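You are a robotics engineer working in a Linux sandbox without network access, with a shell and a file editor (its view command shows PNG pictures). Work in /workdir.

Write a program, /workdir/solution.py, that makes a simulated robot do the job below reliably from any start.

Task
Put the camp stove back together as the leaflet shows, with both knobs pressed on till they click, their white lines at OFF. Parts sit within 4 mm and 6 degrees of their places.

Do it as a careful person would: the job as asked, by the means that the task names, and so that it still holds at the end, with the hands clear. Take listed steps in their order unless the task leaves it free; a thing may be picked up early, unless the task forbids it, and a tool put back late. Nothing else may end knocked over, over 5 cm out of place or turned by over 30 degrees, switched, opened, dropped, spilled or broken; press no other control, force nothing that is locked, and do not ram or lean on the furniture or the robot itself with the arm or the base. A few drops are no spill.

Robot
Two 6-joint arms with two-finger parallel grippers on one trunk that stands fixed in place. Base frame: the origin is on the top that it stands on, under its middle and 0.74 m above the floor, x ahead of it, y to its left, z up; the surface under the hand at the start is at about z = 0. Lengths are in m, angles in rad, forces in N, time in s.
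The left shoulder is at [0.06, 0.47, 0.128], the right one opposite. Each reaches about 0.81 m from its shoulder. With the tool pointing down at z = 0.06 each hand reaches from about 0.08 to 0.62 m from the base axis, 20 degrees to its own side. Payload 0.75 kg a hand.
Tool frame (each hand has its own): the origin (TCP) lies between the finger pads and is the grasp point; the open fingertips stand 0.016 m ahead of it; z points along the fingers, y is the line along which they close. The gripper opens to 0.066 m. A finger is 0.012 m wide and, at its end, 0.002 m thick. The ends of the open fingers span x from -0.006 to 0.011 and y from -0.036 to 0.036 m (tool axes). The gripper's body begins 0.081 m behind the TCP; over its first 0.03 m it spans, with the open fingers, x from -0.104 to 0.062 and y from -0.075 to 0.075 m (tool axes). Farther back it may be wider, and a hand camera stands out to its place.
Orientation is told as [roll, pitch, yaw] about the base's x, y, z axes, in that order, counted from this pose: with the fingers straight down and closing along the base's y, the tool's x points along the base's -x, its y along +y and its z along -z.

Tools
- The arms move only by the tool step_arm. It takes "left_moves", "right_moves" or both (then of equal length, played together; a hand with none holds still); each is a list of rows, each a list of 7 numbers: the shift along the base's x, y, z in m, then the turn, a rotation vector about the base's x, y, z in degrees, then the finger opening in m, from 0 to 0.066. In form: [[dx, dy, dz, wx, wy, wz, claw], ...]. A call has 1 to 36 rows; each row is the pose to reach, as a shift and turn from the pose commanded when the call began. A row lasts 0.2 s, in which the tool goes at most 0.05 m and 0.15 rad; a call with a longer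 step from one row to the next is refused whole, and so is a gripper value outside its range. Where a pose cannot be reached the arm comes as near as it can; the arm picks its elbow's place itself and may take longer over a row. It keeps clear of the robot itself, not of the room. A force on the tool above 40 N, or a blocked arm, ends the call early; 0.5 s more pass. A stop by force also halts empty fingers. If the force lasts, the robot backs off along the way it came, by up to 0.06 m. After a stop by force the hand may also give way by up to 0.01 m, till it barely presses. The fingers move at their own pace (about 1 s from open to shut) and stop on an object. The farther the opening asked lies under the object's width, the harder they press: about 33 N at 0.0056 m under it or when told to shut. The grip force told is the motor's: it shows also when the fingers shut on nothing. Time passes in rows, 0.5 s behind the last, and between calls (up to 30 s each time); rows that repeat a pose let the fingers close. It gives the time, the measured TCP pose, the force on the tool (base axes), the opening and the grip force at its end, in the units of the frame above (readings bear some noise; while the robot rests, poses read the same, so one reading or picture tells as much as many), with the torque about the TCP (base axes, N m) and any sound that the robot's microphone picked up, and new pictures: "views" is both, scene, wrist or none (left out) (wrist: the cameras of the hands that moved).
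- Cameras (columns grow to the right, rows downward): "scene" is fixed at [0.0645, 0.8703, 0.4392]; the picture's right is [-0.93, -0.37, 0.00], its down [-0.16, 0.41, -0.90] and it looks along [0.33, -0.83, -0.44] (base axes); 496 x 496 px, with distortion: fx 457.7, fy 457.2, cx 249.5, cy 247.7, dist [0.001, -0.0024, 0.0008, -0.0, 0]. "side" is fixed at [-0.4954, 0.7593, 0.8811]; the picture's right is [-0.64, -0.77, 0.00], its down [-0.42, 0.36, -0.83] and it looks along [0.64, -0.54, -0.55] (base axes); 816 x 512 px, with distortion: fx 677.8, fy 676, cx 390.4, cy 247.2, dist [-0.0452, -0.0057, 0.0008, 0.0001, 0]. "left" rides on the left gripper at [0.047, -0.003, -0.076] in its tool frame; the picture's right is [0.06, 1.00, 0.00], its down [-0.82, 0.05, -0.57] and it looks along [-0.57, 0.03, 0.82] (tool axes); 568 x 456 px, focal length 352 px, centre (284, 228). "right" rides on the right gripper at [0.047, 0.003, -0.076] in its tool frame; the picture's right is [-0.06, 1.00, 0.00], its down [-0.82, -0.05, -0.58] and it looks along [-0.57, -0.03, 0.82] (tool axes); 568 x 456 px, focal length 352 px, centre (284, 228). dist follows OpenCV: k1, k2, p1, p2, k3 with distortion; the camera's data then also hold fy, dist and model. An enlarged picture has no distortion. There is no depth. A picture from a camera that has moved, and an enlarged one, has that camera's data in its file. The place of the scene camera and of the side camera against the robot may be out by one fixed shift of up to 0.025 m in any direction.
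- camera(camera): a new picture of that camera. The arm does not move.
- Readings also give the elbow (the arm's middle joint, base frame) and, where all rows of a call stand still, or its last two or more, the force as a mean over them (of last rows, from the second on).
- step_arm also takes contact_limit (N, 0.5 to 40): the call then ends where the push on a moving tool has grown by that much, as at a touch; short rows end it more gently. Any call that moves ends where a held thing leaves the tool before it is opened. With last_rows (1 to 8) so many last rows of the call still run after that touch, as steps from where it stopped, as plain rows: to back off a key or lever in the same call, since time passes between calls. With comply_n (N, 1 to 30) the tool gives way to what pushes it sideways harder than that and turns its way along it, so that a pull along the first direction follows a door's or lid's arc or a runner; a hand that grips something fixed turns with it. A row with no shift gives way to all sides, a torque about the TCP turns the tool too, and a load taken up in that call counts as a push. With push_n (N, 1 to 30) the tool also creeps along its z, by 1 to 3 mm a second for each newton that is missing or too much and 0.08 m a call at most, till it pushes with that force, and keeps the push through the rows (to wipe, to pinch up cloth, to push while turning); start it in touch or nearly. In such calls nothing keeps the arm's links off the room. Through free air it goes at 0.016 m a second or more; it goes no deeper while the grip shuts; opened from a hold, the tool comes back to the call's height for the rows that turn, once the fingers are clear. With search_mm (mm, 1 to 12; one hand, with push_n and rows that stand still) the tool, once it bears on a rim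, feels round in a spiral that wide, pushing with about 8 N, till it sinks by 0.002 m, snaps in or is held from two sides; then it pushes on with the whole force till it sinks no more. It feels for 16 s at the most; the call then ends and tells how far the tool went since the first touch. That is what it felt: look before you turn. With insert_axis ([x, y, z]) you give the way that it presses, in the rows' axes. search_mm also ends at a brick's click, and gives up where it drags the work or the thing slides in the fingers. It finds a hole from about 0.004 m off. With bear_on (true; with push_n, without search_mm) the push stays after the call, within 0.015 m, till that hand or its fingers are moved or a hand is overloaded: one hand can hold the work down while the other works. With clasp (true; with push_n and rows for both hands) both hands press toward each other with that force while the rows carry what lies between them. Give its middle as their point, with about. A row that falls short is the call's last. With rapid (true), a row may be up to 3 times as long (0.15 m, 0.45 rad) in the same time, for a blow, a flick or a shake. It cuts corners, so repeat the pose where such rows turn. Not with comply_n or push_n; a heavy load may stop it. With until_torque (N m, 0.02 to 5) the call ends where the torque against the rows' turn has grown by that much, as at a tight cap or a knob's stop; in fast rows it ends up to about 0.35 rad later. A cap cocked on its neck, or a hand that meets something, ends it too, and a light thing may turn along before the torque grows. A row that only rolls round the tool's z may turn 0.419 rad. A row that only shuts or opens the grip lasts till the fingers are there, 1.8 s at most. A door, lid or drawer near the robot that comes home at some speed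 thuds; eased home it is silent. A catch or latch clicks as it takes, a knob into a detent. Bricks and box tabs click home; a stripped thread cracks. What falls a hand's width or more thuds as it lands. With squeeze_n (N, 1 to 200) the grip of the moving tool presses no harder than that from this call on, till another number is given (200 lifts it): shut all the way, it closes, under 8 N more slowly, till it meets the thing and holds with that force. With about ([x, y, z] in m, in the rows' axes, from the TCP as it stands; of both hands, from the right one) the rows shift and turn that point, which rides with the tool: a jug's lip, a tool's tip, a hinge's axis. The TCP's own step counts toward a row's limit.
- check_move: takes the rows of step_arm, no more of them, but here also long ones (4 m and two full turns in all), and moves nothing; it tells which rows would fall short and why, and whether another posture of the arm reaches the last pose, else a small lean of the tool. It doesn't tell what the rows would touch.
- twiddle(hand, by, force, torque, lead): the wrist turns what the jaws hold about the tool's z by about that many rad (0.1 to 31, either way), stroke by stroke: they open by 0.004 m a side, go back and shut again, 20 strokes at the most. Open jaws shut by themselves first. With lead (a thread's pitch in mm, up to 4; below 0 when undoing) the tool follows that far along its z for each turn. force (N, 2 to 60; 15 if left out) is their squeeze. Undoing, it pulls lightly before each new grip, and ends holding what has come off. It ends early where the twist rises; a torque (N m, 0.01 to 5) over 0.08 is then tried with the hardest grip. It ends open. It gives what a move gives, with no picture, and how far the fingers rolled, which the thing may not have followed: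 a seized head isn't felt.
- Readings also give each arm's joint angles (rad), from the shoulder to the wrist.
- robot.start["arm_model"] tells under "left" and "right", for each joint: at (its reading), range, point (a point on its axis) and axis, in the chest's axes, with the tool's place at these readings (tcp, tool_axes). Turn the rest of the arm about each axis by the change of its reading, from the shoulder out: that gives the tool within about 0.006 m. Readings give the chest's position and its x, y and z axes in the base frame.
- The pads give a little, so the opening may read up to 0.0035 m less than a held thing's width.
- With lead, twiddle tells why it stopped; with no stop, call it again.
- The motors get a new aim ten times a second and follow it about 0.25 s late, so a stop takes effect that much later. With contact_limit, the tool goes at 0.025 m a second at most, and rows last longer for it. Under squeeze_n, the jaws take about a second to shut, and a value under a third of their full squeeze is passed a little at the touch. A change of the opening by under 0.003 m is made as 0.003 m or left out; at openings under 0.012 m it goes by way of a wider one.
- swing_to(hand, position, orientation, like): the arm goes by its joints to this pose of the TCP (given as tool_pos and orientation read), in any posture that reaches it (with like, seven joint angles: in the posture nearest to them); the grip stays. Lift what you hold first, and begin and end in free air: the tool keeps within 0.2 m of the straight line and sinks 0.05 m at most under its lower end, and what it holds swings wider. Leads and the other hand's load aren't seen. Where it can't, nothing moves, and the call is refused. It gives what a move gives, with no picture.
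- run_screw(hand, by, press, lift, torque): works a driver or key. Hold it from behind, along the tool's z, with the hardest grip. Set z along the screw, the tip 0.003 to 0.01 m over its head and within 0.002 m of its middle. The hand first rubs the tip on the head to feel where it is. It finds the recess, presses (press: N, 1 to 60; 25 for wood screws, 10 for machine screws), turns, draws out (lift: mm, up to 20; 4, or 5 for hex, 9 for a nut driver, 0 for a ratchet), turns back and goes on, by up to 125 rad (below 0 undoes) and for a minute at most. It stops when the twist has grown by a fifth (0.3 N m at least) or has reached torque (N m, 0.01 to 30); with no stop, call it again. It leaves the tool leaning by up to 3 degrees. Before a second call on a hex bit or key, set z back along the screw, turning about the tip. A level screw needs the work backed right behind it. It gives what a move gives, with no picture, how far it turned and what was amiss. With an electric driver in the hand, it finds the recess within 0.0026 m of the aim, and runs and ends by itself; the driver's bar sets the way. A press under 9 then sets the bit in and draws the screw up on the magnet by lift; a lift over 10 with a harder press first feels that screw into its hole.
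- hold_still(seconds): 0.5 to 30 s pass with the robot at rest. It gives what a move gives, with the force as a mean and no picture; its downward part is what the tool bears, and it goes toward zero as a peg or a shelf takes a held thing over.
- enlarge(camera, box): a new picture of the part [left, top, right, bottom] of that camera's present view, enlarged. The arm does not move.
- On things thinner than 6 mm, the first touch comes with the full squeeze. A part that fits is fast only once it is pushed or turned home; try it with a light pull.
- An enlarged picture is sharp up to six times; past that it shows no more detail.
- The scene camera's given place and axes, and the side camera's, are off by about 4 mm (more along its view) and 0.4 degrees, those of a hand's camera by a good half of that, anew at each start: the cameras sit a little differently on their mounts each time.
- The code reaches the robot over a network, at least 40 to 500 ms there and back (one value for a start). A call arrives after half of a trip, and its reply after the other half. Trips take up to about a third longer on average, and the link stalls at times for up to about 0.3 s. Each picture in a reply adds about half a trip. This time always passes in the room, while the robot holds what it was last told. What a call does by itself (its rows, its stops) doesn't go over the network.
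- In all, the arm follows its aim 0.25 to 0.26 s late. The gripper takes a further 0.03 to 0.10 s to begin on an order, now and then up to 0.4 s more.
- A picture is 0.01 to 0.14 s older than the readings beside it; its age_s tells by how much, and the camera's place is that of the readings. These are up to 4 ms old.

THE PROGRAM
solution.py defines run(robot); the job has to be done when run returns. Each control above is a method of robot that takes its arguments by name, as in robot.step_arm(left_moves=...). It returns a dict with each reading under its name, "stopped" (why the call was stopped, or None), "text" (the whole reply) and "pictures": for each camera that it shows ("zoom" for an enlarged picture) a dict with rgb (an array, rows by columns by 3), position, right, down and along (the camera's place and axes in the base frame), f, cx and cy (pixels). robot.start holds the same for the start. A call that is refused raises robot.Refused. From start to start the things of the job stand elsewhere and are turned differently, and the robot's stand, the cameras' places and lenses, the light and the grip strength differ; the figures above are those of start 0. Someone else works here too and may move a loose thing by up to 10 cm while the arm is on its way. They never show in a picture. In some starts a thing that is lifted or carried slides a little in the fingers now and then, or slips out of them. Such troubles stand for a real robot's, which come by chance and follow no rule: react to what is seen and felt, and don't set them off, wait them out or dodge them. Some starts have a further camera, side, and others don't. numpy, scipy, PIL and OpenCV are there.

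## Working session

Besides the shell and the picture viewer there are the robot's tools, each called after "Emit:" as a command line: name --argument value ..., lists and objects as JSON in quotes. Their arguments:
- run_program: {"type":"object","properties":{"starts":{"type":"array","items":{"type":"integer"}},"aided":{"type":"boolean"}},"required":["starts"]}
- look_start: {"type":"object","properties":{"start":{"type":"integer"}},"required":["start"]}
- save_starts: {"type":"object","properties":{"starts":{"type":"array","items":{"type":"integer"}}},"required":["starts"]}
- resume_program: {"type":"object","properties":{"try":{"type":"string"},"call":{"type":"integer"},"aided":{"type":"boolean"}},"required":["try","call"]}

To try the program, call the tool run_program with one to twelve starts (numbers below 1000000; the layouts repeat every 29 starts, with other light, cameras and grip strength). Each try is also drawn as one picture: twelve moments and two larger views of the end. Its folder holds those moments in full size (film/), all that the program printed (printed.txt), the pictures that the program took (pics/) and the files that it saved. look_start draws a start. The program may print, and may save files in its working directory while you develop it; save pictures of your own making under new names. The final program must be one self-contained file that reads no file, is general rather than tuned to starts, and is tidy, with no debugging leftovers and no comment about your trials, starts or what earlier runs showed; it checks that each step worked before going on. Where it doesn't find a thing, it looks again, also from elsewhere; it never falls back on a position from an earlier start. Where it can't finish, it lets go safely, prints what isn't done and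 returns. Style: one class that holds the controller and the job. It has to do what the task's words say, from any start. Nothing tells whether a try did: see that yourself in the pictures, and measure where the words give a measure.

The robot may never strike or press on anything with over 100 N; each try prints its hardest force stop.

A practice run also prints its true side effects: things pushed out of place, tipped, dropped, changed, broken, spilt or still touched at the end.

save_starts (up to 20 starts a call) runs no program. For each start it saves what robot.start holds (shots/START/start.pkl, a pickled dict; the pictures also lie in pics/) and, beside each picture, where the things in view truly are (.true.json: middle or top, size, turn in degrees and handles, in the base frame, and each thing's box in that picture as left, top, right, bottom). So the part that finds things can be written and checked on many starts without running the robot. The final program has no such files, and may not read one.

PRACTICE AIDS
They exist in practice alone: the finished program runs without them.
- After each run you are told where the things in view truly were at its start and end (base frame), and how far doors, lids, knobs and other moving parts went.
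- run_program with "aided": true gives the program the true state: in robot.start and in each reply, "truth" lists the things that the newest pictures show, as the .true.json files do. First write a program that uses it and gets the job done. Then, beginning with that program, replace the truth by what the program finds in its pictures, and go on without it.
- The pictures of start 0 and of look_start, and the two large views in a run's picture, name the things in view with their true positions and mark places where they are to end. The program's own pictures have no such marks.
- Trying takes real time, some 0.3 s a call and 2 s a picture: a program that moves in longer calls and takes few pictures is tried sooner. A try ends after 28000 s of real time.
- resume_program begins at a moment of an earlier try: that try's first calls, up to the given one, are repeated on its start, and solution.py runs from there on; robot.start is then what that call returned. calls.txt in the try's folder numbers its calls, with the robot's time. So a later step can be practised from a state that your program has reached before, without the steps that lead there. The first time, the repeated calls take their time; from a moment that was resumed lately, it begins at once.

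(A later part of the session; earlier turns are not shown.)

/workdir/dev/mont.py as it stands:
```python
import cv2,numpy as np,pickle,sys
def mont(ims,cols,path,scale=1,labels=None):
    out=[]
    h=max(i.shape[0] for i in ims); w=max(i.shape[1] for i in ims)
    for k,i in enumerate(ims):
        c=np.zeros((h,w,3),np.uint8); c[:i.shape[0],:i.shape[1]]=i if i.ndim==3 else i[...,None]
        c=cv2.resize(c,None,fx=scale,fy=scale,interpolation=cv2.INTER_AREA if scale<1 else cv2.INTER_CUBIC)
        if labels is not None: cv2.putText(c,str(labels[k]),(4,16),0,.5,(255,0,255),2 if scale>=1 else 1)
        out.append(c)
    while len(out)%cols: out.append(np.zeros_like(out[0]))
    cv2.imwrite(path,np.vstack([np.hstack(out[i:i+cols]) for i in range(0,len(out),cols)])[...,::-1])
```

```bash
cd /workdir && cat src/p4.py
```

```text
# ---------------------------------------------------------------- the controller and the job

PLAY = np.array([3.5, 17, 9.5, 5.5, 5.7, 5.5]) / 1000  # how far each joint trails its command while it moves, rad
OPEN = 0.066


class Setback(Exception):
    """A step didn't come off."""


class StoveAssembly:
    """Controls the two arms and does the job."""

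    def __init__(self, robot):
        self.robot, self.reply = robot, robot.start
        self.arms = [self.new_arm('left', 1), self.new_arm('right', -1)]

    # ------------------------------------------------------------ the arms' state

    def new_arm(self, name, side):
        model = self.reply['arm_model'][name]
        chest = pose(np.transpose(self.reply['chest axes']), self.reply['chest position'])
        points = apply(chest, model['point'])[JOINTS]
        home = chest @ pose(Rotation.from_matrix(np.transpose(model['tool_axes'])).as_matrix(), model['tcp'])
        arm = Rec(name=name, side=side, zero=np.array(model['at'])[JOINTS], limits=np.array(model['range'])[JOINTS].T,
                  points=points, axes=unit(np.array(model['axis'])[JOINTS] @ chest[:3, :3].T), home=home,
                  length=norm(points[2] - points[1]) + norm(points[4] - points[2]), hand_length=norm(home[:3, 3] - points[4]),
                  state=np.zeros(len(STATE_DOUBT)), doubt=np.diag(STATE_DOUBT ** 2), play=PLAY.copy(), lag=np.zeros(6),
                  opening=OPEN, held=None, placed={}, loose={}, pictures=[], knows_stove=False)
        self.read(arm)
        shot = self.reply['pictures'][name]
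        axes = Rotation.from_matrix(np.c_[shot['right'], shot['down'], shot['along']]).as_matrix()
        arm.mount = inv(chain(arm, arm.q)[0]) @ pose(axes, shot['position'])
        return arm

    def read(self, arm):
        """Takes over the newest readings of an arm."""
        reading = lambda key: self.reply[f'{arm.name}_{key}']
        tool = pose(Rotation.from_euler('xyz', reading('orientation')).as_matrix(), reading('tool_pos')) @ DOWN
        angles = np.array(reading('joint angles'))[JOINTS]
        q = joints_for(arm, tool, angles)
        arm.q = angles if q is None or abs(q - angles).max() > 0.02 else q
        arm.width = reading('gripper_width')

    def tool(self, arm):
        return true_tool(arm, arm.q)

    def seat(self, arm, part):
        """Where that arm's part belongs, in the stove's frame."""
        return shift(part.place[0] * MM, arm.side * part.place[1] * MM, part.seat)

    # ------------------------------------------------------------ moving

    def rows(self, arm, path):
        """The rows that lead the joints along a path in spite of their friction, and the lag at its end."""
        lag, last = np.clip(arm.lag, -arm.play, arm.play), arm.q
        start, rows = chain(arm, arm.q + arm.lag)[0], [np.zeros(6)]
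        for q in path:
            moving = abs(q - last) > 3e-4
            way = np.sign(q - last) * arm.play
            lag = np.where(moving & (lag * way < 0.9 * way * way), 0.9 * way, lag)
            last = np.where(moving, q, last)
            T = chain(arm, q + lag)[0]
            before = pose(turn(rows[-1][3:]), rows[-1][:3])
            move = turn_vector(T[:3, :3] @ start[:3, :3].T @ before[:3, :3].T), T[:3, 3] - start[:3, 3] - before[:3, 3]
            count = int(max(norm(move[0]) / 0.147, norm(move[1]) / 0.049)) + 1
            for share in np.arange(1, count + 1) / count:
                rows.append(np.r_[before[:3, 3] + share * move[1], turn_vector(turn(share * move[0]) @ before[:3, :3])])
        return [[*row[:3].tolist(), *(row[3:] / DEG).tolist(), float(arm.opening)] for row in rows[1:]], lag

    def drive(self, paths, look=False, touching=False, **options):
        """Leads arms along paths of joint readings, given as (arm, path); tells whether it ran to its end."""
        while max(len(path) for _, path in paths) > 28:
            if not self.drive([(arm, path[:24]) for arm, path in paths], touching=touching, **options):
                return False
            paths = [(arm, path[24:] or path[-1:]) for arm, path in paths]
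        plans = [self.rows(arm, path) for arm, path in paths]
        count = max(len(rows) for rows, _ in plans) + look
        moves = {f'{arm.name}_moves': rows + rows[-1:] * (count - len(rows)) for (arm, _), (rows, _) in zip(paths, plans)}
        self.reply = self.robot.step_arm(**moves, views='wrist' if look else 'none', **options)
        whole = not self.reply['stopped'] and not any('out of reach' in key for key in self.reply)
        for (arm, path), (_, lag) in zip(paths, plans):
            before = arm.q
            self.read(arm)
            arm.lag = path[-1] + lag - arm.q if whole else np.zeros(6)
            if whole and not touching:
                moved = (abs(lag) > 0.85 * arm.play) & (abs(arm.q - before) > 0.002)
                arm.lag = np.where(moved, np.sign(lag) * arm.play, np.clip(arm.lag, -arm.play, arm.play))
        return whole

    def straight(self, arm, goal, step=0.03, q=None):
        """The joint path on which the tool goes straight to goal."""
        q = arm.q if q is None else q
        start, path = true_tool(arm, q), []
        move = gap(start, goal)
        count = int(max(norm(move[:3]) / 0.11, norm(move[3:]) / step)) + 1
        for share in np.arange(1, count + 1) / count:
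            q = aim(arm, nudge(start, share * move), q)
            if q is None:
                raise Setback('a pose is out of reach')
            path.append(q)
        return path

    def sweep(self, arm, q, end):
        """The path on which the joints go evenly from q to end, the tool sinking no lower than on a straight line."""
        poses = [true_tool(arm, q + share * (end - q)) for share in np.linspace(0, 1, 7)]
        moves = np.array([gap(a, b) for a, b in zip(poses, poses[1:])])
        count = int(6 * max(norm(moves[:, :3], axis=1).max() / 0.135, norm(moves[:, 3:], axis=1).max() / 0.044)) + 1
        path = []
        for share in np.r_[np.arange(0.5, count), count] / count:
            angles = q + share * (end - q)
            T = true_tool(arm, angles)
            sag = (1 - share) * poses[0][2, 3] + share * poses[-1][2, 3] - T[2, 3]
            raised = aim(arm, shift(z=sag) @ T, angles) if sag > MM else None
            path.append(angles if raised is None else raised)
        return path

    def raised(self, arm, q, height):
        """The joints with the tool brought up to a height, and drawn in as far as that needs."""
        T = true_tool(arm, q)
        T[2, 3] = max(T[2, 3], height)
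        inward = unit(arm.points[0, :2] - T[:2, 3])
        while stretch(arm, T) > arm.length - 8 * MM:
            T[:2, 3] += 2 * MM * inward
        higher = aim(arm, T, q)
        return q if higher is None else higher

    def route(self, arm, goal):
        """A joint path to goal, over whatever stands in the way."""
        end = aim(arm, goal)
        if end is None:
            raise Setback('a pose is out of reach')
        room = self.room(arm)
        ends = [true_tool(arm, q) for q in (arm.q, end)]
        needed = min(20 * MM, *(room(T) - 2 * MM for T in ends))
        low, high = sorted(T[2, 3] for T in ends)
        routes = []
        for height in [low] + list(high + np.arange(0, 0.15, 0.025)):
            stops = [arm.q, self.raised(arm, arm.q, height), self.raised(arm, end, height), end]
            legs = [self.sweep(arm, a, b) for a, b in zip(stops, stops[1:]) if abs(a - b).max() > 0.002]
            path = [q for leg in legs for q in leg] or [end]
            routes.append((min(room(true_tool(arm, q)) for q in path), path))
            if routes[-1][0] >= needed:
                break
        return max(routes, key=lambda route: route[0])[1]

    def travel(self, arm, goal, look=False):
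        if not self.drive([(arm, self.route(arm, goal))], look):
            raise Setback(self.reply['stopped'] or 'the arm fell short')

    def glide(self, arm, goal, step=0.03, look=False):
        if not self.drive([(arm, self.straight(arm, goal, step))], look):
            raise Setback(self.reply['stopped'] or 'the arm fell short')

    def settle(self, arm, goal, point, level=0.5 * MM, upright=2 * MM):
        """Corrects the tool till a point that rides with it is where it would be with the tool at goal."""
        for _ in range(4):
            now = self.tool(arm)
            error = apply(goal, point) - apply(now, point)
            askew = norm(gap(now, goal)[:3]) > 0.5 * DEG
            if norm(error[:2]) < level and abs(error[2]) < upright and not askew:
                return
            if abs(error[2]) < upright:
                error[2] = min(error[2], -0.3 * MM)
            q = aim(arm, goal if askew else shift(*error) @ now, arm.q)
            if q is None:
                raise Setback('a pose is out of reach')
            if not askew:
                _, axes, points = chain(arm, arm.q)
                q = arm.q + np.r_[np.linalg.solve(np.cross(axes, apply(now, point) - points)[:3].T, error), 0, 0, 0]
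                if abs(q - arm.q).max() > 0.05:
                    q = aim(arm, goal, arm.q)
            self.drive([(arm, [q])])

    def set_fingers(self, arm, opening):
        arm.opening = opening
        self.drive([(arm, [arm.q])], touching=True)

    # ------------------------------------------------------------ keeping clear

    def room(self, arm, opening=None, without=None, load=True):
        """A function that tells how far the hand, with what it holds, is from other things at a tool pose."""
        stove = stove_pose(arm.state)
        things = [apply(item.T, item.part.points) for item in arm.loose.values() if item is not without]
        things += [apply(stove @ self.seat(other, part), part.points) for other in self.arms for part in other.placed.values()]
        things = np.vstack(things + [apply(stove, cloud(POSTS + JETS + SPINDLES))])
        solids = hand(arm.width if opening is None else opening)
        outline = cloud(solids)
        held = arm.held if load else None
        if held:
            outline = np.vstack([outline, apply(held.T, held.part.points)])

        def clearance(T):
            near = apply(inv(T), things[norm(things - T[:3, 3], axis=1) < 0.22])
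            gaps = [distance(solids, near), distance(FIXTURES, apply(inv(stove) @ T, outline))]
            if held:
                gaps.append(distance(held.part.bulk, apply(inv(held.T), near)))
            return min(gaps)
        return clearance

    # ------------------------------------------------------------ seeing

    def picture(self, arm, hide_fingers=True):
        shot = self.reply['pictures'][arm.name]
        hidden = np.ones(shot['rgb'].shape[:2], np.uint8)
        hidden[4:-4, 4:-4] = 0
        pic = Rec(smooth=cv2.GaussianBlur(shot['rgb'].astype(np.float32), (0, 0), 0.7), hidden=hidden, q=arm.q,
                  f=shot['f'], centre=np.array([shot['cx'], shot['cy']]) - 0.5)
        return covered(pic, [(fingers(arm.width), inv(arm.mount))], 5) if hide_fingers else pic

    def snap(self, arm):
        self.reply = {**self.reply, **self.robot.camera(camera=arm.name)}
        return self.picture(arm)

    def camera(self, arm, pic):
        return true_tool(arm, pic.q) @ arm.mount

    def views(self, arm, pictures):
        return [(pic, self.camera(arm, pic)) for pic in pictures]

    def locate_camera(self, arm):
        """Finds where the camera sits on the hand from the outline of the open fingers."""
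        fit = fit_shape([(self.picture(arm, False), arm.mount)], fingers(arm.width)[:2], np.eye(4), spread(0.12, 5),
                        (30, 20, 12, 6, 3, 2), step=0.7 * MM)
        if fit.support > 0.5:
            arm.mount = inv(fit.T) @ arm.mount
        return fit.support > 0.5

    def stove_view(self, arm, pic):
        """The picture without what the parts on the stove and in the hand hide."""
        stove = inv(self.camera(arm, pic)) @ stove_pose(arm.state)
        things = [(part.shape, stove @ self.seat(other, part)) for other in self.arms for part in other.placed.values()]
        if arm.held:
            things.append((arm.held.part.shape, inv(arm.mount) @ arm.held.T))
        return [(covered(pic, things), np.eye(4))]

    def learn(self, arm, pic, measure):
        """Updates the arm's calibration; measure(expected, doubt) fits the stove in the camera's frame."""
        seen = lambda x: inv(true_tool(arm, pic.q, x) @ arm.mount) @ stove_pose(x)
        T, P = seen(arm.state), arm.doubt + np.diag(STATE_DRIFT ** 2)
        J = np.array([gap(T, seen(arm.state + step)) for step in 1e-5 * np.eye(len(P))]).T / 1e-5
        S = J @ P @ J.T + J[:, HAND] @ spread(0.06, 0.2) @ J[:, HAND].T
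        fit = measure(T, S)
        if fit:
            gain = P @ J.T @ inv(S)
            arm.state, arm.doubt = arm.state + gain @ gap(T, fit.T), P - gain @ (S - fit.doubt) @ gain.T
        return fit

    def sight_stove(self, arm, pic):
        """Refines the calibration on what the picture shows of the stove; tells whether it showed as expected."""
        def measure(T, doubt):
            fit = fit_shape(self.stove_view(arm, pic), STOVE, T, doubt, (10, 6, 3, 2, 2))
            return fit if fit.support > 0.45 and fit.count > 20 else None
        return bool(self.learn(arm, pic, measure))

    def find_stove(self, arm, pic):
        """Looks for the stove anywhere in the picture and calibrates on it."""
        views, cam = [(pic, np.eye(4))], self.camera(arm, pic)
        fits = [fit_shape(views, STOVE, T, spread(2, 8), (10, 6, 3, 2)) for T in stove_guesses(pic, cam)]
        best = max(fits, key=lambda fit: fit.count * fit.support, default=None)
        if not best or best.support < 0.5 or best.count < 100:
            return False
        place = (cam @ best.T)[:2, 3]
        if not arm.knows_stove or norm(place - arm.state[PLACE][:2]) > 0.05:
            arm.doubt[PLACE], arm.doubt[:, PLACE] = 0, 0
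            arm.doubt[PLACE, PLACE] = np.diag(STATE_DOUBT[PLACE] ** 2)
            arm.state[PLACE] = *place, 0
        self.learn(arm, pic, lambda T, doubt: fit_shape(views, STOVE, best.T, doubt, (3, 2), T))
        arm.knows_stove = True
        return True

    def search(self, arm, part, pictures, on_stove=False):
        """Looks for a part in the pictures, on the arm's half of the table or of the stove; None if it isn't seen."""
        stove = inv(stove_pose(arm.state))

        def allowed(places):
            x, y = np.moveaxis(places @ stove[:2, :2].T + stove[:2, 3], -1, 0)
            over_stove = (abs(x) < 0.135) & (abs(y) < 0.215)
            reach = norm(places - arm.points[0, :2], axis=-1)
            return ((over_stove == on_stove) & (y * arm.side > -0.05) & (abs(y) < 0.6) & (x < 0.37)
                    & ((x < 0.135) | (abs(y) > 0.215)) & (reach > 0.1) & (reach < 0.66))

        views, fits = self.views(arm, pictures), []
        middle, level = np.array([0.33, arm.side * 0.34]), PLATE_HEIGHT + 3 * MM if on_stove else 6 * MM
        for group in [views] + [[view] for view in views if len(views) > 1]:
            for T in part_guesses(group, part, middle, level, allowed):
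                fits.append(fit_part(self.nearest(group, part, T), part, T))
                if merit(fits[-1]) > 0.62:
                    break
            best = max(fits, key=merit, default=None)
            if best and merit(best) > 0.5:
                return Rec(part=part, T=best.T, pictures=[pic for pic, _ in self.nearest(views, part, best.T)])
        return None

    def nearest(self, views, part, T):
        """The two views that show most of a part at T."""
        def shown(view):
            Q = apply(inv(view[1]) @ T, part.points)
            return unhidden(view[0], Q).mean() ** 2 / norm(Q.mean(0))
        return sorted(views, key=shown, reverse=True)[:2]

    def refit(self, arm, item, pic):
        """Measures a loose part anew in a picture; tells whether it lies where it was."""
        view = self.views(arm, [pic])
        fit = fit_part(view + self.views(arm, item.pictures[-2:]), item.part, item.T)
        alone = fit_shape(view, item.part.shape, fit.T, spread(0.3, 0.5), (3, 2))
        if merit(alone) < 0.4:
            return False
        item.T, item.pictures = alone.T, item.pictures + [pic]
        return True

    def measure_held(self, arm, pic):
        """Measures how the part sits in the fingers."""
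        held, view = arm.held, [(pic, arm.mount)]
        doubt = spread(4, 4)
        starts = [held.T] + [shift(x=x * MM, z=z * MM) @ held.T for x, z in ((-5, 0), (5, 0), (0, 5))]
        fits = []
        for T in starts:
            fits.append(fit_shape(view, held.part.shape, T, doubt, (16, 10, 5, 3, 2), held.T, step=1.0 * MM))
            if merit(fits[-1]) > 0.6:
                break
        best = max(fits, key=merit)
        if merit(best) > 0.35:
            held.T = best.T
        return merit(best) > 0.35

    # ------------------------------------------------------------ choosing a grasp

    def cheapest(self, arm, options, room):
        """The best of some options, each a key and the tool's poses for it, the one at the work first."""
        def strain(poses):
            T = poses[0]
            outward = unit(T[:2, 3] - arm.points[0, :2])
            spare = arm.length - max(stretch(arm, P) for P in poses)
            return (0.5 * np.arccos(np.clip(-unit(T[:2, 0]) @ outward, -1, 1)) ** 2 / np.pi + 2 * tilt(T @ DOWN) ** 2
                    + (3 * max(0, 1 - spare / 0.03) ** 2 if spare > 3 * MM else np.inf))

        best = np.inf, None
        for cost, key, poses in sorted(((strain(poses), key, poses) for key, poses in options), key=lambda o: o[0]):
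            if cost >= best[0]:
                break
            cost += room(poses)
            if cost < best[0] and all(aim(arm, T) is not None for T in poses):
                best = cost, key
        return best

    def pick_poses(self, part, T, hold):
        """The tool's poses to take a part: on it, just clear of it, looking at it, and with it lifted."""
        grasp = T @ hold
        depth = part.height - hold[2, 3] + 16 * MM
        lift = max(0.04 - apply(T, part.points)[:, 2].min(), 0.025)
        return grasp, grasp @ shift(z=-depth - 10 * MM), grasp @ shift(z=-depth - 0.045), shift(z=lift) @ grasp

    def place_poses(self, part, T, hold):
        """The tool's poses to put a part in: seated, just above its seat, hovering, and drawn back empty."""
        seated = T @ hold
        hover = max(part.entry + 0.02, 0.06 * (part.shape is SUPPORT))
        return seated, shift(z=part.entry + 4 * MM) @ seated, shift(z=hover) @ seated, seated @ shift(z=-0.04)

    def plan(self, arm, item):
        """Chooses how to hold a part, so that the hand has room and reach both where it lies and where it belongs."""
        part = item.part
        seat = stove_pose(arm.state) @ self.seat(arm, part)
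        clearance = self.room(arm, part.opening, item)
        tips = np.vstack([s.corners for s in fingers(part.opening)])
        lowest = apply(item.T, part.points)[:, 2].min()
        floor = min(lowest + 3 * MM, PLATE_HEIGHT if lowest > 0.04 else BOARD_HEIGHT)
        squeeze = lambda gap, wanted: 4 * max(0, 1 - gap / wanted) ** 2 + 20 * (gap < 0)

        def at_pick(poses):
            return (squeeze(min(clearance(T) for T in poses), 15 * MM)
                    + squeeze(apply(poses[0], tips)[:, 2].min() - floor, 5 * MM))

        def at_seat(poses):
            return squeeze(min(clearance(T) for T in poses) + 5 * MM, 12 * MM)

        best = np.inf, None
        for lean in np.array([0, 10, -10, 20, -20, 30, -30]) * DEG:
            for hold in (style(lean) for style in part.grips):
                cost = 3 * lean ** 2
                if cost < best[0]:
                    pick = self.cheapest(arm, [(a, self.pick_poses(part, item.T @ spin(z=a), hold)) for a in part.turns], at_pick)
                    place = self.cheapest(arm, [(a, self.place_poses(part, seat @ spin(z=a), hold)) for a in part.turns], at_seat)
                    if cost + pick[0] + place[0] < best[0]:
                        best = cost + pick[0] + place[0], Rec(hold=hold, pick=pick[1], place=place[1])
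        if best[0] > 20:
            raise Setback('there is no room to take it')
        return best[1]

    # ------------------------------------------------------------ the steps

    def lookout(self, arm, bearing, reach, height, lean, twist=0):
        """A tool pose given about the arm's own foot; angles in degrees, the bearing counted outward."""
        foot = shift(*arm.points[0, :2]) @ spin(z=arm.side * bearing * DEG)
        return foot @ shift(reach, 0, height) @ spin(z=arm.side * twist * DEG) @ DOWN @ spin(y=lean * DEG)

    def look_from(self, goals):
        """Brings arms, given as (arm, tool pose), to their lookouts and takes their pictures."""
        if not self.drive([(arm, self.route(arm, goal)) for arm, goal in goals], look=True):
            raise Setback(self.reply['stopped'] or 'the arm fell short')
        return [self.picture(arm) for arm, _ in goals]

    def calibrate(self):
        """Finds the stove, and learns from several views of it where each hand really is."""
        for arm in self.arms:
            self.locate_camera(arm)
            arm.state[PLACE] = 0.37, 0, 0
            self.find_stove(arm, self.picture(arm))
        for view in ((-55, 0.37, 0.24, 0, 30), (-48, 0.42, 0.22, 12, -25), (-58, 0.36, 0.2, -5, 0)):
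            for arm, pic in zip(self.arms, self.look_from([(arm, self.lookout(arm, *view)) for arm in self.arms])):
                if not self.find_stove(arm, pic) and arm.knows_stove:
                    self.sight_stove(arm, pic)
        if not all(arm.knows_stove for arm in self.arms):
            raise Setback('the stove was not found')

    def survey(self):
        """Looks over the table on both sides and notes where the parts lie."""
        for view in ((-72, 0.25, 0.26, 26), (-34, 0.26, 0.27, 22), (-2, 0.25, 0.27, 24), (-2, 0.42, 0.25, 12),
                     (-17, 0.44, 0.24, 6, 12)):
            for arm, pic in zip(self.arms, self.look_from([(arm, self.lookout(arm, *view)) for arm in self.arms])):
                self.sight_stove(arm, pic)
                arm.pictures.append(pic)
        for arm in self.arms:
            for part in PARTS:
                item = self.search(arm, part, arm.pictures)
                if item:
                    arm.loose[part.name] = item

    def locate(self, arm, part):
        """The part as last seen; if it is lost, the arm goes looking for it."""
        if part.name not in arm.loose:
            raise Setback('it was not found')
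        return arm.loose[part.name]

    def pick(self, arm, part):
        """Takes a part and lifts it."""
        item = self.locate(arm, part)
        plan = self.plan(arm, item)
        poses = lambda: self.pick_poses(part, item.T @ spin(z=plan.pick), plan.hold)
        arm.opening = OPEN
        self.travel(arm, poses()[2], look=True)
        if not self.refit(arm, item, self.picture(arm)):
            raise Setback('it is not where it was')
        plan = self.plan(arm, item)
        arm.opening = part.opening
        if norm(gap(self.tool(arm), poses()[2])[:3]) > 20 * DEG:
            self.travel(arm, poses()[2])
        self.glide(arm, poses()[1], look=True)
        if not self.refit(arm, item, self.picture(arm)):
            raise Setback('it is not where it was')
        grasp, above, _, lifted = poses()
        tips = (3 * MM, 0, 13 * MM)
        self.settle(arm, above, tips, 0.8 * MM, 4 * MM)
        self.glide(arm, grasp, 0.012)
        self.settle(arm, grasp, tips, 1.2 * MM, 0.7 * MM)
        self.set_fingers(arm, 0)
        if not part.width - 4.5 * MM < arm.width < part.width + 3 * MM:
            raise Setback('the fingers missed it')
        arm.held = Rec(part=part, T=inv(self.tool(arm)) @ item.T @ spin(z=plan.pick), turn=plan.place)
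        del arm.loose[part.name]
        self.glide(arm, lifted, 0.015)

    def place(self, arm):
        """Carries the held part to the stove, puts it in and lets go."""
        held, part = arm.held, arm.held.part
        goal = lambda: stove_pose(arm.state) @ self.seat(arm, part) @ spin(z=held.turn)
        poses = lambda: self.place_poses(part, goal(), inv(held.T))
        self.travel(arm, poses()[2], look=True)
        pic = self.picture(arm)
        self.measure_held(arm, pic)
        self.sight_stove(arm, pic)
        self.glide(arm, poses()[1], 0.015, look=True)
        pic = self.picture(arm)
        self.measure_held(arm, pic)
        self.sight_stove(arm, pic)
        self.settle(arm, poses()[1], held.T[:3, 3])
        if part.shape is KNOB:
            self.drive([(arm, self.straight(arm, shift(z=5 * MM) @ poses()[0], 0.005))], touching=True)
            self.drive([(arm, [arm.q] * 8)], touching=True, push_n=20)
        else:
            self.drive([(arm, self.straight(arm, shift(z=-1 * MM) @ poses()[0], 0.005))], touching=True)
        self.note('seated', gap(goal(), self.tool(arm) @ held.T))
        self.set_fingers(arm, min(OPEN, part.width + 14 * MM))
        arm.held = None
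        arm.placed[part.name] = part
        self.glide(arm, self.tool(arm) @ shift(z=-0.04), 0.02)
        arm.opening = OPEN
        self.drive([(arm, self.sweep(arm, arm.q, self.raised(arm, arm.q, self.tool(arm)[2, 3] + 0.04)))], look=True)
        pic = self.picture(arm)
        self.sight_stove(arm, pic)
        fit = fit_part(self.views(arm, [pic]), part, goal())
        self.note('placed', gap(goal(), fit.T), merit(fit))

    def note(self, *args):
        pass

    def park(self, arm):
        arm.opening = OPEN
        self.travel(arm, self.lookout(arm, -22, 0.33, 0.2, 0))

    def run(self):
        self.calibrate()
        self.survey()
        for part in PARTS:
            for arm in self.arms:
                try:
                    self.pick(arm, part)
                    self.place(arm)
                except Setback as trouble:
                    print(arm.name, part.name, trouble)
                    self.set_fingers(arm, OPEN)
                    arm.held = None
                    self.drive([(arm, self.sweep(arm, arm.q, self.raised(arm, arm.q, 0.2)))])
                self.park(arm)


def run(robot):
    StoveAssembly(robot).run()
```

```bash
cd /workdir && cat dev/build.sh dev/dbg.py dev/off.py dev/pics.py; cat dev/t/exp2.py; ls; ls dev/t; ls runs 2>/dev/null | head -40
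```

```text
#!/bin/bash
cd /workdir
if [ "$1" = final ]; then cat src/p?.py > solution.py; else cat src/p?.py dev/dbg.py $1 > solution.py; fi
python -m py_compile solution.py && wc -l solution.py

# ======== development only ========
import pickle as _pk, time as _tm, traceback as _tb
np.set_printoptions(suppress=True, linewidth=200, precision=1)
_out = []
_print = print
def _say(*a): _out.append(' '.join(map(str, a)))
def print(*a): _say('PRINT', *a); _print(*a)
def _g(x): return 'rot%s pos%s' % (np.round(x[:3] / DEG, 1), np.round(x[3:] / MM, 1))
class _Logged:
    def __init__(s, robot):
        s._r, s.start, s.Refused, s.log = robot, robot.start, robot.Refused, []
        s._add('start', {}, robot.start)
    def _add(s, name, k, r):
        r = dict(r)
        if 'pictures' in r:
            r['pictures'] = {c: {**p, 'rgb': cv2.imencode('.png', p['rgb'], [cv2.IMWRITE_PNG_COMPRESSION, 1])[1]} for c, p in r['pictures'].items()}
        s.log.append((name, k, r))
    def __getattr__(s, name):
        def call(**k):
            try: r = getattr(s._r, name)(**k)
            except s.Refused as e:
                s.log.append((name, k, {'refused': str(e)})); _say('REFUSED', name, e); raise
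            s._add(name, k, r)
            odd = {a: b for a, b in r.items() if a not in s.start and not any(w in a for w in ('allow a turn', 'mean', 'hardest press', 'stops so far'))}
            if name != 'check_move' and (odd or r.get('stopped')): _say('   #%d' % (len(s.log) - 1), name, r.get('stopped'), odd)
            return r
        return call
def _trace(name, show):
    f = getattr(StoveAssembly, name, None)
    if f is None: return
    def g(self, *a, **k):
        try: r = f(self, *a, **k)
        except Setback as e:
            _say('#%d' % (len(self.robot.log) - 1), name, 'SETBACK', e); raise
        try: text = show(self, r, *a, **k)
        except Exception as e: text = 'trace failed %r' % e
        if text: _say('#%d t%.0f' % (len(self.robot.log) - 1, self.reply['time_s']), name, text)
        return r
    setattr(StoveAssembly, name, g)
_fits = []
_fs = fit_shape
def fit_shape(*a, **k):
    f = _fs(*a, **k); _fits.append(f); del _fits[:-12]; return f
def _p(T): return '%s tilt %.0f head %.0f' % (np.round(T[:3, 3] / MM, 1), tilt(T) / DEG, heading(T) / DEG)
StoveAssembly.note = lambda s, t, x, *a: _say('#%d' % (len(s.robot.log) - 1), t, _g(x), *[round(float(b), 2) for b in a])
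_trace('find_stove', lambda s, r, arm, pic: '%s %s %s' % (arm.name, r, arm.state[PLACE] * 1000))
_trace('search', lambda s, r, arm, part, *a, **k: '%s %s %s' % (arm.name, part.name, r and _p(r.T)))
_trace('refit', lambda s, r, arm, item, pic: '%s %s m%.2f %s' % (item.part.name, r, merit(_fits[-1]), _p(item.T)))
_trace('plan', lambda s, r, arm, item: '%s %s lean %.0f pick %.0f place %.0f' % (arm.name, item.part.name, tilt(r.hold @ DOWN) / DEG, heading(item.T @ spin(z=r.pick) @ r.hold @ DOWN) / DEG, heading(spin(z=r.place) @ r.hold @ DOWN) / DEG))
_trace('measure_held', lambda s, r, arm, pic: '%s m%.2f w%.1f %s' % (r, merit(_fits[-1]), arm.width / MM, _g(gap(DOWN, arm.held.T))))
_trace('sight_stove', lambda s, r, arm, pic: '' if r else '%s no: sup %.2f n %.0f/%d' % (arm.name, _fits[-1].support, _fits[-1].count, _fits[-1].total))
_trace('settle', lambda s, r, arm, goal, point, *a, **k: '%s' % ((apply(s.tool(arm), point) - apply(goal, point)) / MM))
def _job(robot): StoveAssembly(robot).run()
def run(robot):
    robot = _Logged(robot)
    try: _job(robot)
    except Exception: _print(_tb.format_exc()); _say(_tb.format_exc())
    finally:
        _pk.dump(robot.log, open('log.pkl', 'wb')); open('trace.txt', 'w').write('\n'.join(_out) + '\n')
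import sys,pickle,time,glob,json,os
sys.path.insert(0,'/workdir/dev')
from mont import mont
from truth import truth
src=''.join(open(f).read() for f in sorted(glob.glob('/workdir/src/p*.py')))
exec(compile(src,'solution_all','exec'),globals())
open('/tmp/solution_all.py','w').write(src)
import linecache; linecache.cache['solution_all']=(len(src),None,src.splitlines(True),'solution_all')
np.set_printoptions(suppress=True,linewidth=220,precision=2)
def draw(pic,fit,im=None,gamma=.8):
    if im is None: im=(255*(np.clip(pic.smooth,0,255)/255)**gamma).astype(np.uint8)
    for p,w,e in fit.edges:
        if p.smooth is not pic.smooth: continue
        for (u,v),wt,er in zip(project(p,apply(w@fit.T,e.P)).round().astype(int),e.weight,e.error):
            if 0<=u<im.shape[1] and 0<=v<im.shape[0]: im[v,u]=(0,255,0) if wt>.3 and abs(er)<1 else (255,0,255)
    return im
KIND={'steel drip ring':'drip ring','grey burner base':'burner base','brass flame ring':'flame ring','black burner disc':'burner disc','black pan support':'pan support','red gas knob':'knob','green wind shield':'wind shield'}
def survey_data(s):
    L=pickle.load(open(f'/workdir/runs/008_start{s}/log.pkl','rb'))
    S=StoveAssembly(Rec(start=L[0][1])); tr=truth(s%29); st=[t for t in tr if 'camp stove' in t['name']][0]
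    out=[]
    for arm in S.arms:
        S.reply=L[0][1]; S.locate_camera(arm); pics=[]
        for tag,r in L:
            S.reply=r; S.read(arm); pics.append(S.picture(arm))
        ok=S.find_stove(arm,pics[1]); oks=[S.sight_stove(arm,pics[k]) for k in(0,2,5)]
        W=stove_pose(arm.state)@shift(-st['centre'][0]-.002,-st['centre'][1],-.06)
        parts={KIND[t['name']]:Rec(c=apply(W,t['centre']),t=t) for t in tr if t['name'] in KIND and (t['centre'][1]-st['centre'][1])*arm.side>0}
        out.append((S,arm,pics,parts,[ok]+oks))
    return out
STARTS=[2,4,5,6,7,9,13,15,18,22,25,28]
def load(run):
    L=pickle.load(open(f'/workdir/runs/{run}/log.pkl','rb'))
    return L
def dec(r):
    r=dict(r)
    if 'pictures' in r: r['pictures']={c:{**p,'rgb':cv2.imdecode(p['rgb'],1)} for c,p in r['pictures'].items()}
    return r
class Replay:
    class Refused(Exception): pass
    def __init__(s,L): s.L=L; s.i=0; s.start=dec(L[0][2])
    def __getattr__(s,name):
        def call(**k):
            s.i+=1
            if s.i>=len(s.L) or s.L[s.i][0]!=name: raise StopIteration(s.i)
            if 'refused' in s.L[s.i][2]: raise s.Refused(s.L[s.i][2]['refused'])
            return dec(s.L[s.i][2])
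        return call
def replay(run,hooks={},own=True):
    """hooks: method name -> f(S,i,orig,*args)"""
    if own:
        text=open(f'/workdir/runs/{run}/solution.py').read().split('# ======== development only')[0]; G={}; exec(compile(text,run,'exec'),G)
    else: G={}; exec(compile(src,'solution_all','exec'),G)
    G['print']=lambda *a,**k:None
    R=Replay(load(run)); C=G['StoveAssembly']
    for n,h in hooks.items():
        def mk(f,h): return lambda S,*a,**k: h(S,R.i,lambda:f(S,*a,**k),*a,**k)
        setattr(C,n,mk(getattr(C,n),h))
    S=C(R)
    try: S.run()
    except StopIteration as e: print('replay ended at',e)
    return S
import sys,pickle,cv2,numpy as np
sys.path.insert(0,'/workdir/dev')
from mont import mont
run,A,B=sys.argv[1],int(sys.argv[2]),int(sys.argv[3]); scale=float(sys.argv[4]) if len(sys.argv)>4 else .8
L=pickle.load(open(f'/workdir/runs/{run}/log.pkl','rb')); ims=[];lab=[]
for i in range(A,min(B+1,len(L))):
    for c,p in L[i][2].get('pictures',{}).items():
        ims.append((255*(cv2.imdecode(p['rgb'],1)/255)**.7).astype(np.uint8)); lab.append(f'{i} {c}')
mont(ims,min(len(ims),int(1750/(568*scale))),'/tmp/a.png',scale,lab)
def _rows(self, arm, path):
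    lag, last = np.clip(arm.lag, -arm.play, arm.play), arm.q
    start, rows = chain(arm, arm.q + lag)[0], [np.zeros(6)]
    for q in path:
        lag, last = np.clip(lag + self.k * (q - last), -arm.play, arm.play), q
        T = chain(arm, q + lag)[0]
        before = pose(turn(rows[-1][3:]), rows[-1][:3])
        move = turn_vector(T[:3, :3] @ start[:3, :3].T @ before[:3, :3].T), T[:3, 3] - start[:3, 3] - before[:3, 3]
        count = int(max(norm(move[0]) / 0.147, norm(move[1]) / 0.049)) + 1
        for share in np.arange(1, count + 1) / count:
            rows.append(np.r_[before[:3, 3] + share * move[1], turn_vector(turn(share * move[0]) @ before[:3, :3])])
    return [[*row[:3].tolist(), *(row[3:] / DEG).tolist(), float(arm.opening)] for row in rows[1:]], lag
def _drive(self, paths, look=False, touching=False, **options):
    plans = [self.rows(arm, path) for arm, path in paths]
    count = max(len(rows) for rows, _ in plans) + self.extra
    moves = {f'{arm.name}_moves': rows + rows[-1:] * (count - len(rows)) for (arm, _), (rows, _) in zip(paths, plans)}
    self.reply = self.robot.step_arm(**moves, views='none', **options)
    for (arm, path), (_, lag) in zip(paths, plans):
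        self.read(arm)
        arm.lag = np.clip(path[-1] + lag - arm.q, -arm.play, arm.play)
    return True
StoveAssembly.rows, StoveAssembly.drive = _rows, _drive
def _job(robot):
    S = StoveAssembly(robot); rng = np.random.default_rng(int(robot.start['left_tool_pos'][0] * 1e4 + robot.start['right_tool_pos'][2] * 1e6)); res = []
    S.k, S.extra = 1.0, 0
    S.drive([(arm, S.sweep(arm, arm.q, aim(arm, shift(0.38, arm.side * 0.2, 0.24) @ spin(z=-arm.side * 0.7) @ DOWN))) for arm in S.arms])
    for trial in range(48):
        k, stage, extra = [(0, 0, 0), (0.6, 0, 0), (1.2, 0, 0), (0, 3, 0), (0.6, 3, 0), (0.6, 3, 1), (0.6, 0, 1), (1.2, 3, 0)][trial % 8]
        goals = [shift(rng.uniform(0.3, 0.42), arm.side * rng.uniform(0.1, 0.25), 0.19) @ spin(z=-arm.side * rng.uniform(0.2, 1.2)) @ DOWN for arm in S.arms]
        S.k, S.extra = 1.0, 0
        S.drive([(arm, S.sweep(arm, arm.q, aim(arm, shift(z=0.025) @ g))) for arm, g in zip(S.arms, goals)])
        E = [[(S.tool(arm) - shift(z=0.025) @ g)[:3, 3] for arm, g in zip(S.arms, goals)]]
        S.k, S.extra = k, extra
        S.drive([(arm, S.straight(arm, g, 0.015)) for arm, g in zip(S.arms, goals)])
        E.append([(S.tool(arm) - g)[:3, 3] for arm, g in zip(S.arms, goals)])
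        for it in range(6):
            dz = stage * MM if it < 4 else 5 * MM
            goals = [shift(z=S.tool(arm)[2, 3] - g[2, 3] - dz) @ g for arm, g in zip(S.arms, goals)]
            S.drive([(arm, [aim(arm, pose(S.tool(arm)[:3, :3], g[:3, 3]), arm.q)]) for arm, g in zip(S.arms, goals)])
            E.append([(S.tool(arm) - g)[:3, 3] for arm, g in zip(S.arms, goals)])
        res.append(((k, stage, extra), np.array(E), [g[:2, 3] - arm.points[0, :2] for arm, g in zip(S.arms, goals)], [gap(S.tool(arm), g)[:3] for arm, g in zip(S.arms, goals)]))
    _pk.dump(res, open('res.pkl', 'wb'))
__pycache__
dev
pics
runs
shots
solution.py
src
start0
cmd.py
e1.py
e2.py
e3.py
exp1.py
exp2.py
exp3.py
exp4.py
foot.py
geo.py
geo2.py
geo3.py
held.py
held2.py
held3.py
post.py
002_start1
004_start0
005_start0
006_start0
006_start1
007_start0
008_start13
008_start15
008_start18
008_start2
008_start22
008_start25
008_start28
008_start4
008_start5
008_start6
008_start7
008_start9
009_start0
009_start2
009_start4
009_start7
010_start0
011_start0
011_start1
012_start0
013_start20
014_start20
015_start20
```

```bash
cd /workdir && ls runs/009_start0 runs/009_start0/film | head -60; cat runs/009_start0/printed.txt | head -120
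```

```text
runs/009_start0:
calls.txt
film
film.png
log.pkl
pics
printed.txt
solution.py

runs/009_start0/film:
00_0s.png
01_29s.png
02_49s.png
03_72s.png
04_95s.png
05_112s.png
06_141s.png
07_168s.png
08_209s.png
09_263s.png
10_309s.png
11_377s.png
#0 t0 find_stove left False [370.   0.   0.]
#0 t0 find_stove right True [381.2 -42.8  54.2]
#1 t2 find_stove left True [378.5 -36.2  30.1]
#1 t2 find_stove right True [381.3 -42.6  -5.1]
#2 t5 find_stove left True [377.9 -42.2   8.2]
#2 t5 find_stove right True [380.9 -41.4  -3.4]
#3 t7 find_stove left True [376.4 -41.5   1.3]
#3 t7 find_stove right True [378.6 -39.5   0.2]
#6 t14 sight_stove left no: sup 0.00 n 0/0
#6 t14 sight_stove right no: sup 0.00 n 0/0
#7 t16 sight_stove left no: sup 0.00 n 0/0
#7 t16 sight_stove right no: sup 0.00 n 0/0
#8 t18 sight_stove left no: sup 0.00 n 0/0
#8 t18 search left drip ring [282.  277.5   5.2] tilt 1 head -0
#8 t18 search left burner base [218.2 381.5   2.3] tilt 13 head 4
#8 t18 search left flame ring [345.5 407.2   7.4] tilt 1 head 6
#8 t18 search left burner disc [424.8 406.1  10. ] tilt 5 head 7
#8 t18 search left pan support [476.  273.8   8.4] tilt 1 head -1
#8 t18 search left knob [543.  407.6   6.1] tilt 2 head -88
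#8 t18 search left wind shield [590.5 312.3   5.2] tilt 0 head 89
#8 t18 search right drip ring [ 326.4 -355.     7.7] tilt 0 head -6
#8 t18 search right burner base [ 105.4 -303.4    2.7] tilt 4 head 0
#8 t18 search right flame ring [ 232.4 -516.2    3.5] tilt 18 head 2
#8 t18 search right burner disc [ 435.3 -497.1    7.9] tilt 4 head -2
#8 t18 search right pan support [ 496.5 -369.5    6.8] tilt 0 head -3
#8 t18 search right knob [ 533.7 -529.9    6.7] tilt 4 head -15
#8 t18 search right wind shield [ 607.6 -415.     5.2] tilt 1 head 87
#8 t18 plan left drip ring lean 13 pick -45 place 0
#9 t23 refit drip ring True m0.73 [281.5 278.5   8.4] tilt 0 head -2
#9 t23 plan left drip ring lean 13 pick -47 place -60
#11 t26 refit drip ring True m0.47 [281.7 278.8   7.7] tilt 0 head -2
#15 t30 settle [ 0.3 -0.3  0.1]
#16 t31 settle [-0.2  0.9  0.5]
#19 t36 measure_held False m0.21 w4.1 rot[-12.4  -0.1  -0.1] pos[ -1.9  52.4 -34.9]
#19 t36 sight_stove left no: sup 1.00 n 10/10
#20 t37 measure_held False m0.29 w4.1 rot[-12.4  -0.1  -0.1] pos[ -1.9  52.4 -34.9]
#20 t37 sight_stove left no: sup 0.00 n 0/0
#24 t41 settle [ 0.6  0.4 -0. ]
#25 seated rot[ 0.3  0.1 -0.1] pos[-1.1 -0.5  0.7]
#28 placed rot[0.4 0.1 0. ] pos[ 0.5 -0.5 -0.9] 0.52
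#29 t49 plan right drip ring lean 13 pick 9 place -0
#30 t51 refit drip ring True m0.85 [ 327.2 -355.4    7.3] tilt 1 head -1
#30 t51 plan right drip ring lean 13 pick 59 place 45
#32 t55 refit drip ring True m0.80 [ 327.  -355.4    7.1] tilt 0 head -6
#33 t56 settle [0.1 0.1 1.3]
#38 t60 settle [-1.3 -3.1 -1.8]
#41 t66 measure_held False m0.30 w2.9 rot[12.5 -1.   0. ] pos[  1.8 -53.6 -33.7]
#42 t67 measure_held False m0.19 w2.9 rot[12.5 -1.   0. ] pos[  1.8 -53.6 -33.7]
#42 t67 settle [-0.3 -0.3 -1.2]
#43 seated rot[ 0.1 -0.1 -0.3] pos[ 0.  -0.2 -0.4]
#46 placed rot[-0.4 -0.  -0. ] pos[ 0.3 -0.5 -1.1] 0.65
#47 t74 plan left burner base lean 0 pick -26 place -60
#48 t76 refit burner base True m0.73 [218.6 382.1   5.1] tilt 14 head 11
#48 t76 plan left burner base lean 0 pick -19 place -60
#49 t78 refit burner base True m0.70 [218.7 381.8   5.6] tilt 15 head 19
#53 t81 settle [ 0.5  0.5 -1.5]
   #54 step_arm None {'left hand out of reach, approached as far as the arm can': "row 2 (row 2: the arm would meet the robot's body; short by 0.003 m and 0.0 rad)"}
left burner base the arm fell short
#57 t87 plan right burner base lean 0 pick 75 place 60
#58 t89 refit burner base True m0.78 [ 105.2 -303.9   -1.9] tilt 1 head -7
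#58 t89 plan right burner base lean 0 pick 83 place 60
#59 t91 refit burner base True m0.75 [ 105.1 -303.8   -1.4] tilt 0 head -2
#63 t94 settle [-1.6 -0.8  0.7]
#68 t98 settle [-0.1  0.6  0.1]
#71 t104 measure_held True m0.67 w46.4 rot[1.1 1.2 0.6] pos[ -3.7  -0.  -24.3]
#72 t105 measure_held True m0.71 w46.4 rot[-0.4 -0.1  0.6] pos[ -3.7  -0.2 -24.2]
#76 t108 settle [-0.5  1.2 -1.8]
#77 seated rot[ 0.1 -0.1 -0.6] pos[-0.7  0.3 -0.9]
#80 placed rot[-0.3  0.2  0. ] pos[-0.6  0.3 -1.7] 0.79
#81 t116 plan left flame ring lean 0 pick -9 place -60
#82 t118 refit flame ring True m0.50 [345.  409.7   7.3] tilt 1 head 12
#82 t118 plan left flame ring lean 0 pick -18 place -60
#83 t119 refit flame ring True m0.81 [343.6 409.9  10.2] tilt 0 head 14
#87 t122 settle [-0.6 -0.7 -1.2]
#92 t126 settle [ 1.2  0.7 -0.4]
#95 t134 measure_held True m0.72 w51.5 rot[-0.5  0.8  0.7] pos[ -5.2  -0.1 -23.5]
#96 t135 measure_held True m0.73 w51.5 rot[-0.5  0.4  0.7] pos[ -5.1  -0.1 -23.5]
#100 t138 settle [ 0.2 -0.5  3.9]
#101 seated rot[-0.4  0.8  0.4] pos[ -4.1  -1.8 -10.7]
#104 placed rot[-0.5  0.8 -0.1] pos[ 0.8  0.2 -3. ] 0.1
#105 t146 plan right flame ring lean 0 pick 17 place 60
#106 t149 refit flame ring True m0.55 [ 231.9 -518.8    2. ] tilt 17 head 4
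#106 t149 plan right flame ring lean 0 pick 4 place 60
#107 t150 refit flame ring False m0.00 [ 231.9 -518.8    2. ] tilt 17 head 4
right flame ring it is not where it was
#110 t155 plan left burner disc lean 10 pick -8 place -45
#111 t157 refit burner disc True m0.71 [423.9 407.9   9.4] tilt 0 head 5
#111 t157 plan left burner disc lean 10 pick -40 place -45
#113 t160 refit burner disc True m0.70 [424.  407.8   9.5] tilt 0 head 6
#114 t162 settle [ 0.  -0.6  0.5]
#119 t166 settle [0.4 2.1 0.5]
#122 t173 measure_held True m0.65 w55.3 rot[-0.2  9.5  0.5] pos[ -3.  -0. -24.]
#123 t174 measure_held True m0.67 w55.3 rot[-0.2  9.4  0.5] pos[ -2.9  -0.  -24. ]
#127 t178 settle [-0.1  2.  -4.5]
#128 seated rot[0.2 0.1 0.1] pos[-0.  -0.8  0.8]
#131 placed rot[-2.2  9.8 -0.1] pos[-5.5 -0.7 10.9] 0.19
#132 t185 plan right burner disc lean 0 pick 58 place 60
#133 t187 refit burner disc True m0.70 [ 434.3 -496.5    8.5] tilt 0 head 0
#133 t187 plan right burner disc lean 0 pick 60 place 60
#134 t188 refit burner disc True m0.72 [ 434.6 -496.5    8.6] tilt 0 head 3
#138 t192 settle [ 0.7 -1.4  1.9]
#143 t196 settle [-4.2 -0.9 -2.2]
#146 t204 measure_held True m0.75 w55.6 rot[-0.9 -0.  -0.4] pos[  0.2  -0.2 -20.1]
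#147 t205 measure_held True m0.75 w55.6 rot[-0.9 -0.  -0.4] pos[  0.2  -0.2 -20.1]
#147 t205 settle [-0.2 -0.3 -0.5]
#148 seated rot[-0.3 -0.4 -0.1] pos[-1.  -1.8  2.9]
#151 placed rot[-5.2 -2.2  2.8] pos[ -0.6  -3.1 -10.5] 0.49
#152 t212 plan left pan support lean 10 pick -1 place -90
#153 t213 refit pan support True m0.79 [477.  277.    6.7] tilt 0 head -1
#153 t213 plan left pan support lean 10 pick -1 place -90
#154 t215 refit pan support True m0.74 [476.7 277.1   6.6] tilt 0 head -1
#158 t218 settle [-2.1 -1.1 -3.7]
#163 t222 settle [-2.3  1.4 -1.3]
#166 t231 measure_held True m0.81 w5.6 rot[0.1 8.7 0.1] pos[-24.8   0.1 -69.5]
#166 t231 sight_stove left no: sup 1.00 n 8/8
#167 t232 measure_held True m0.75 w5.6 rot[0.2 8.8 0.1] pos[-24.8   0.1 -69.4]
#171 t236 settle [ 0.6  1.6 -0.1]
#172 seated rot[0.4 0.3 0.1] pos[-0.9  1.1 -1.5]
#175 placed rot[ 0.  -0.2  0.1] pos[-0.7  1.  -1.7] 0.82
#176 t244 plan right pan support lean 0 pick -3 place 0
```

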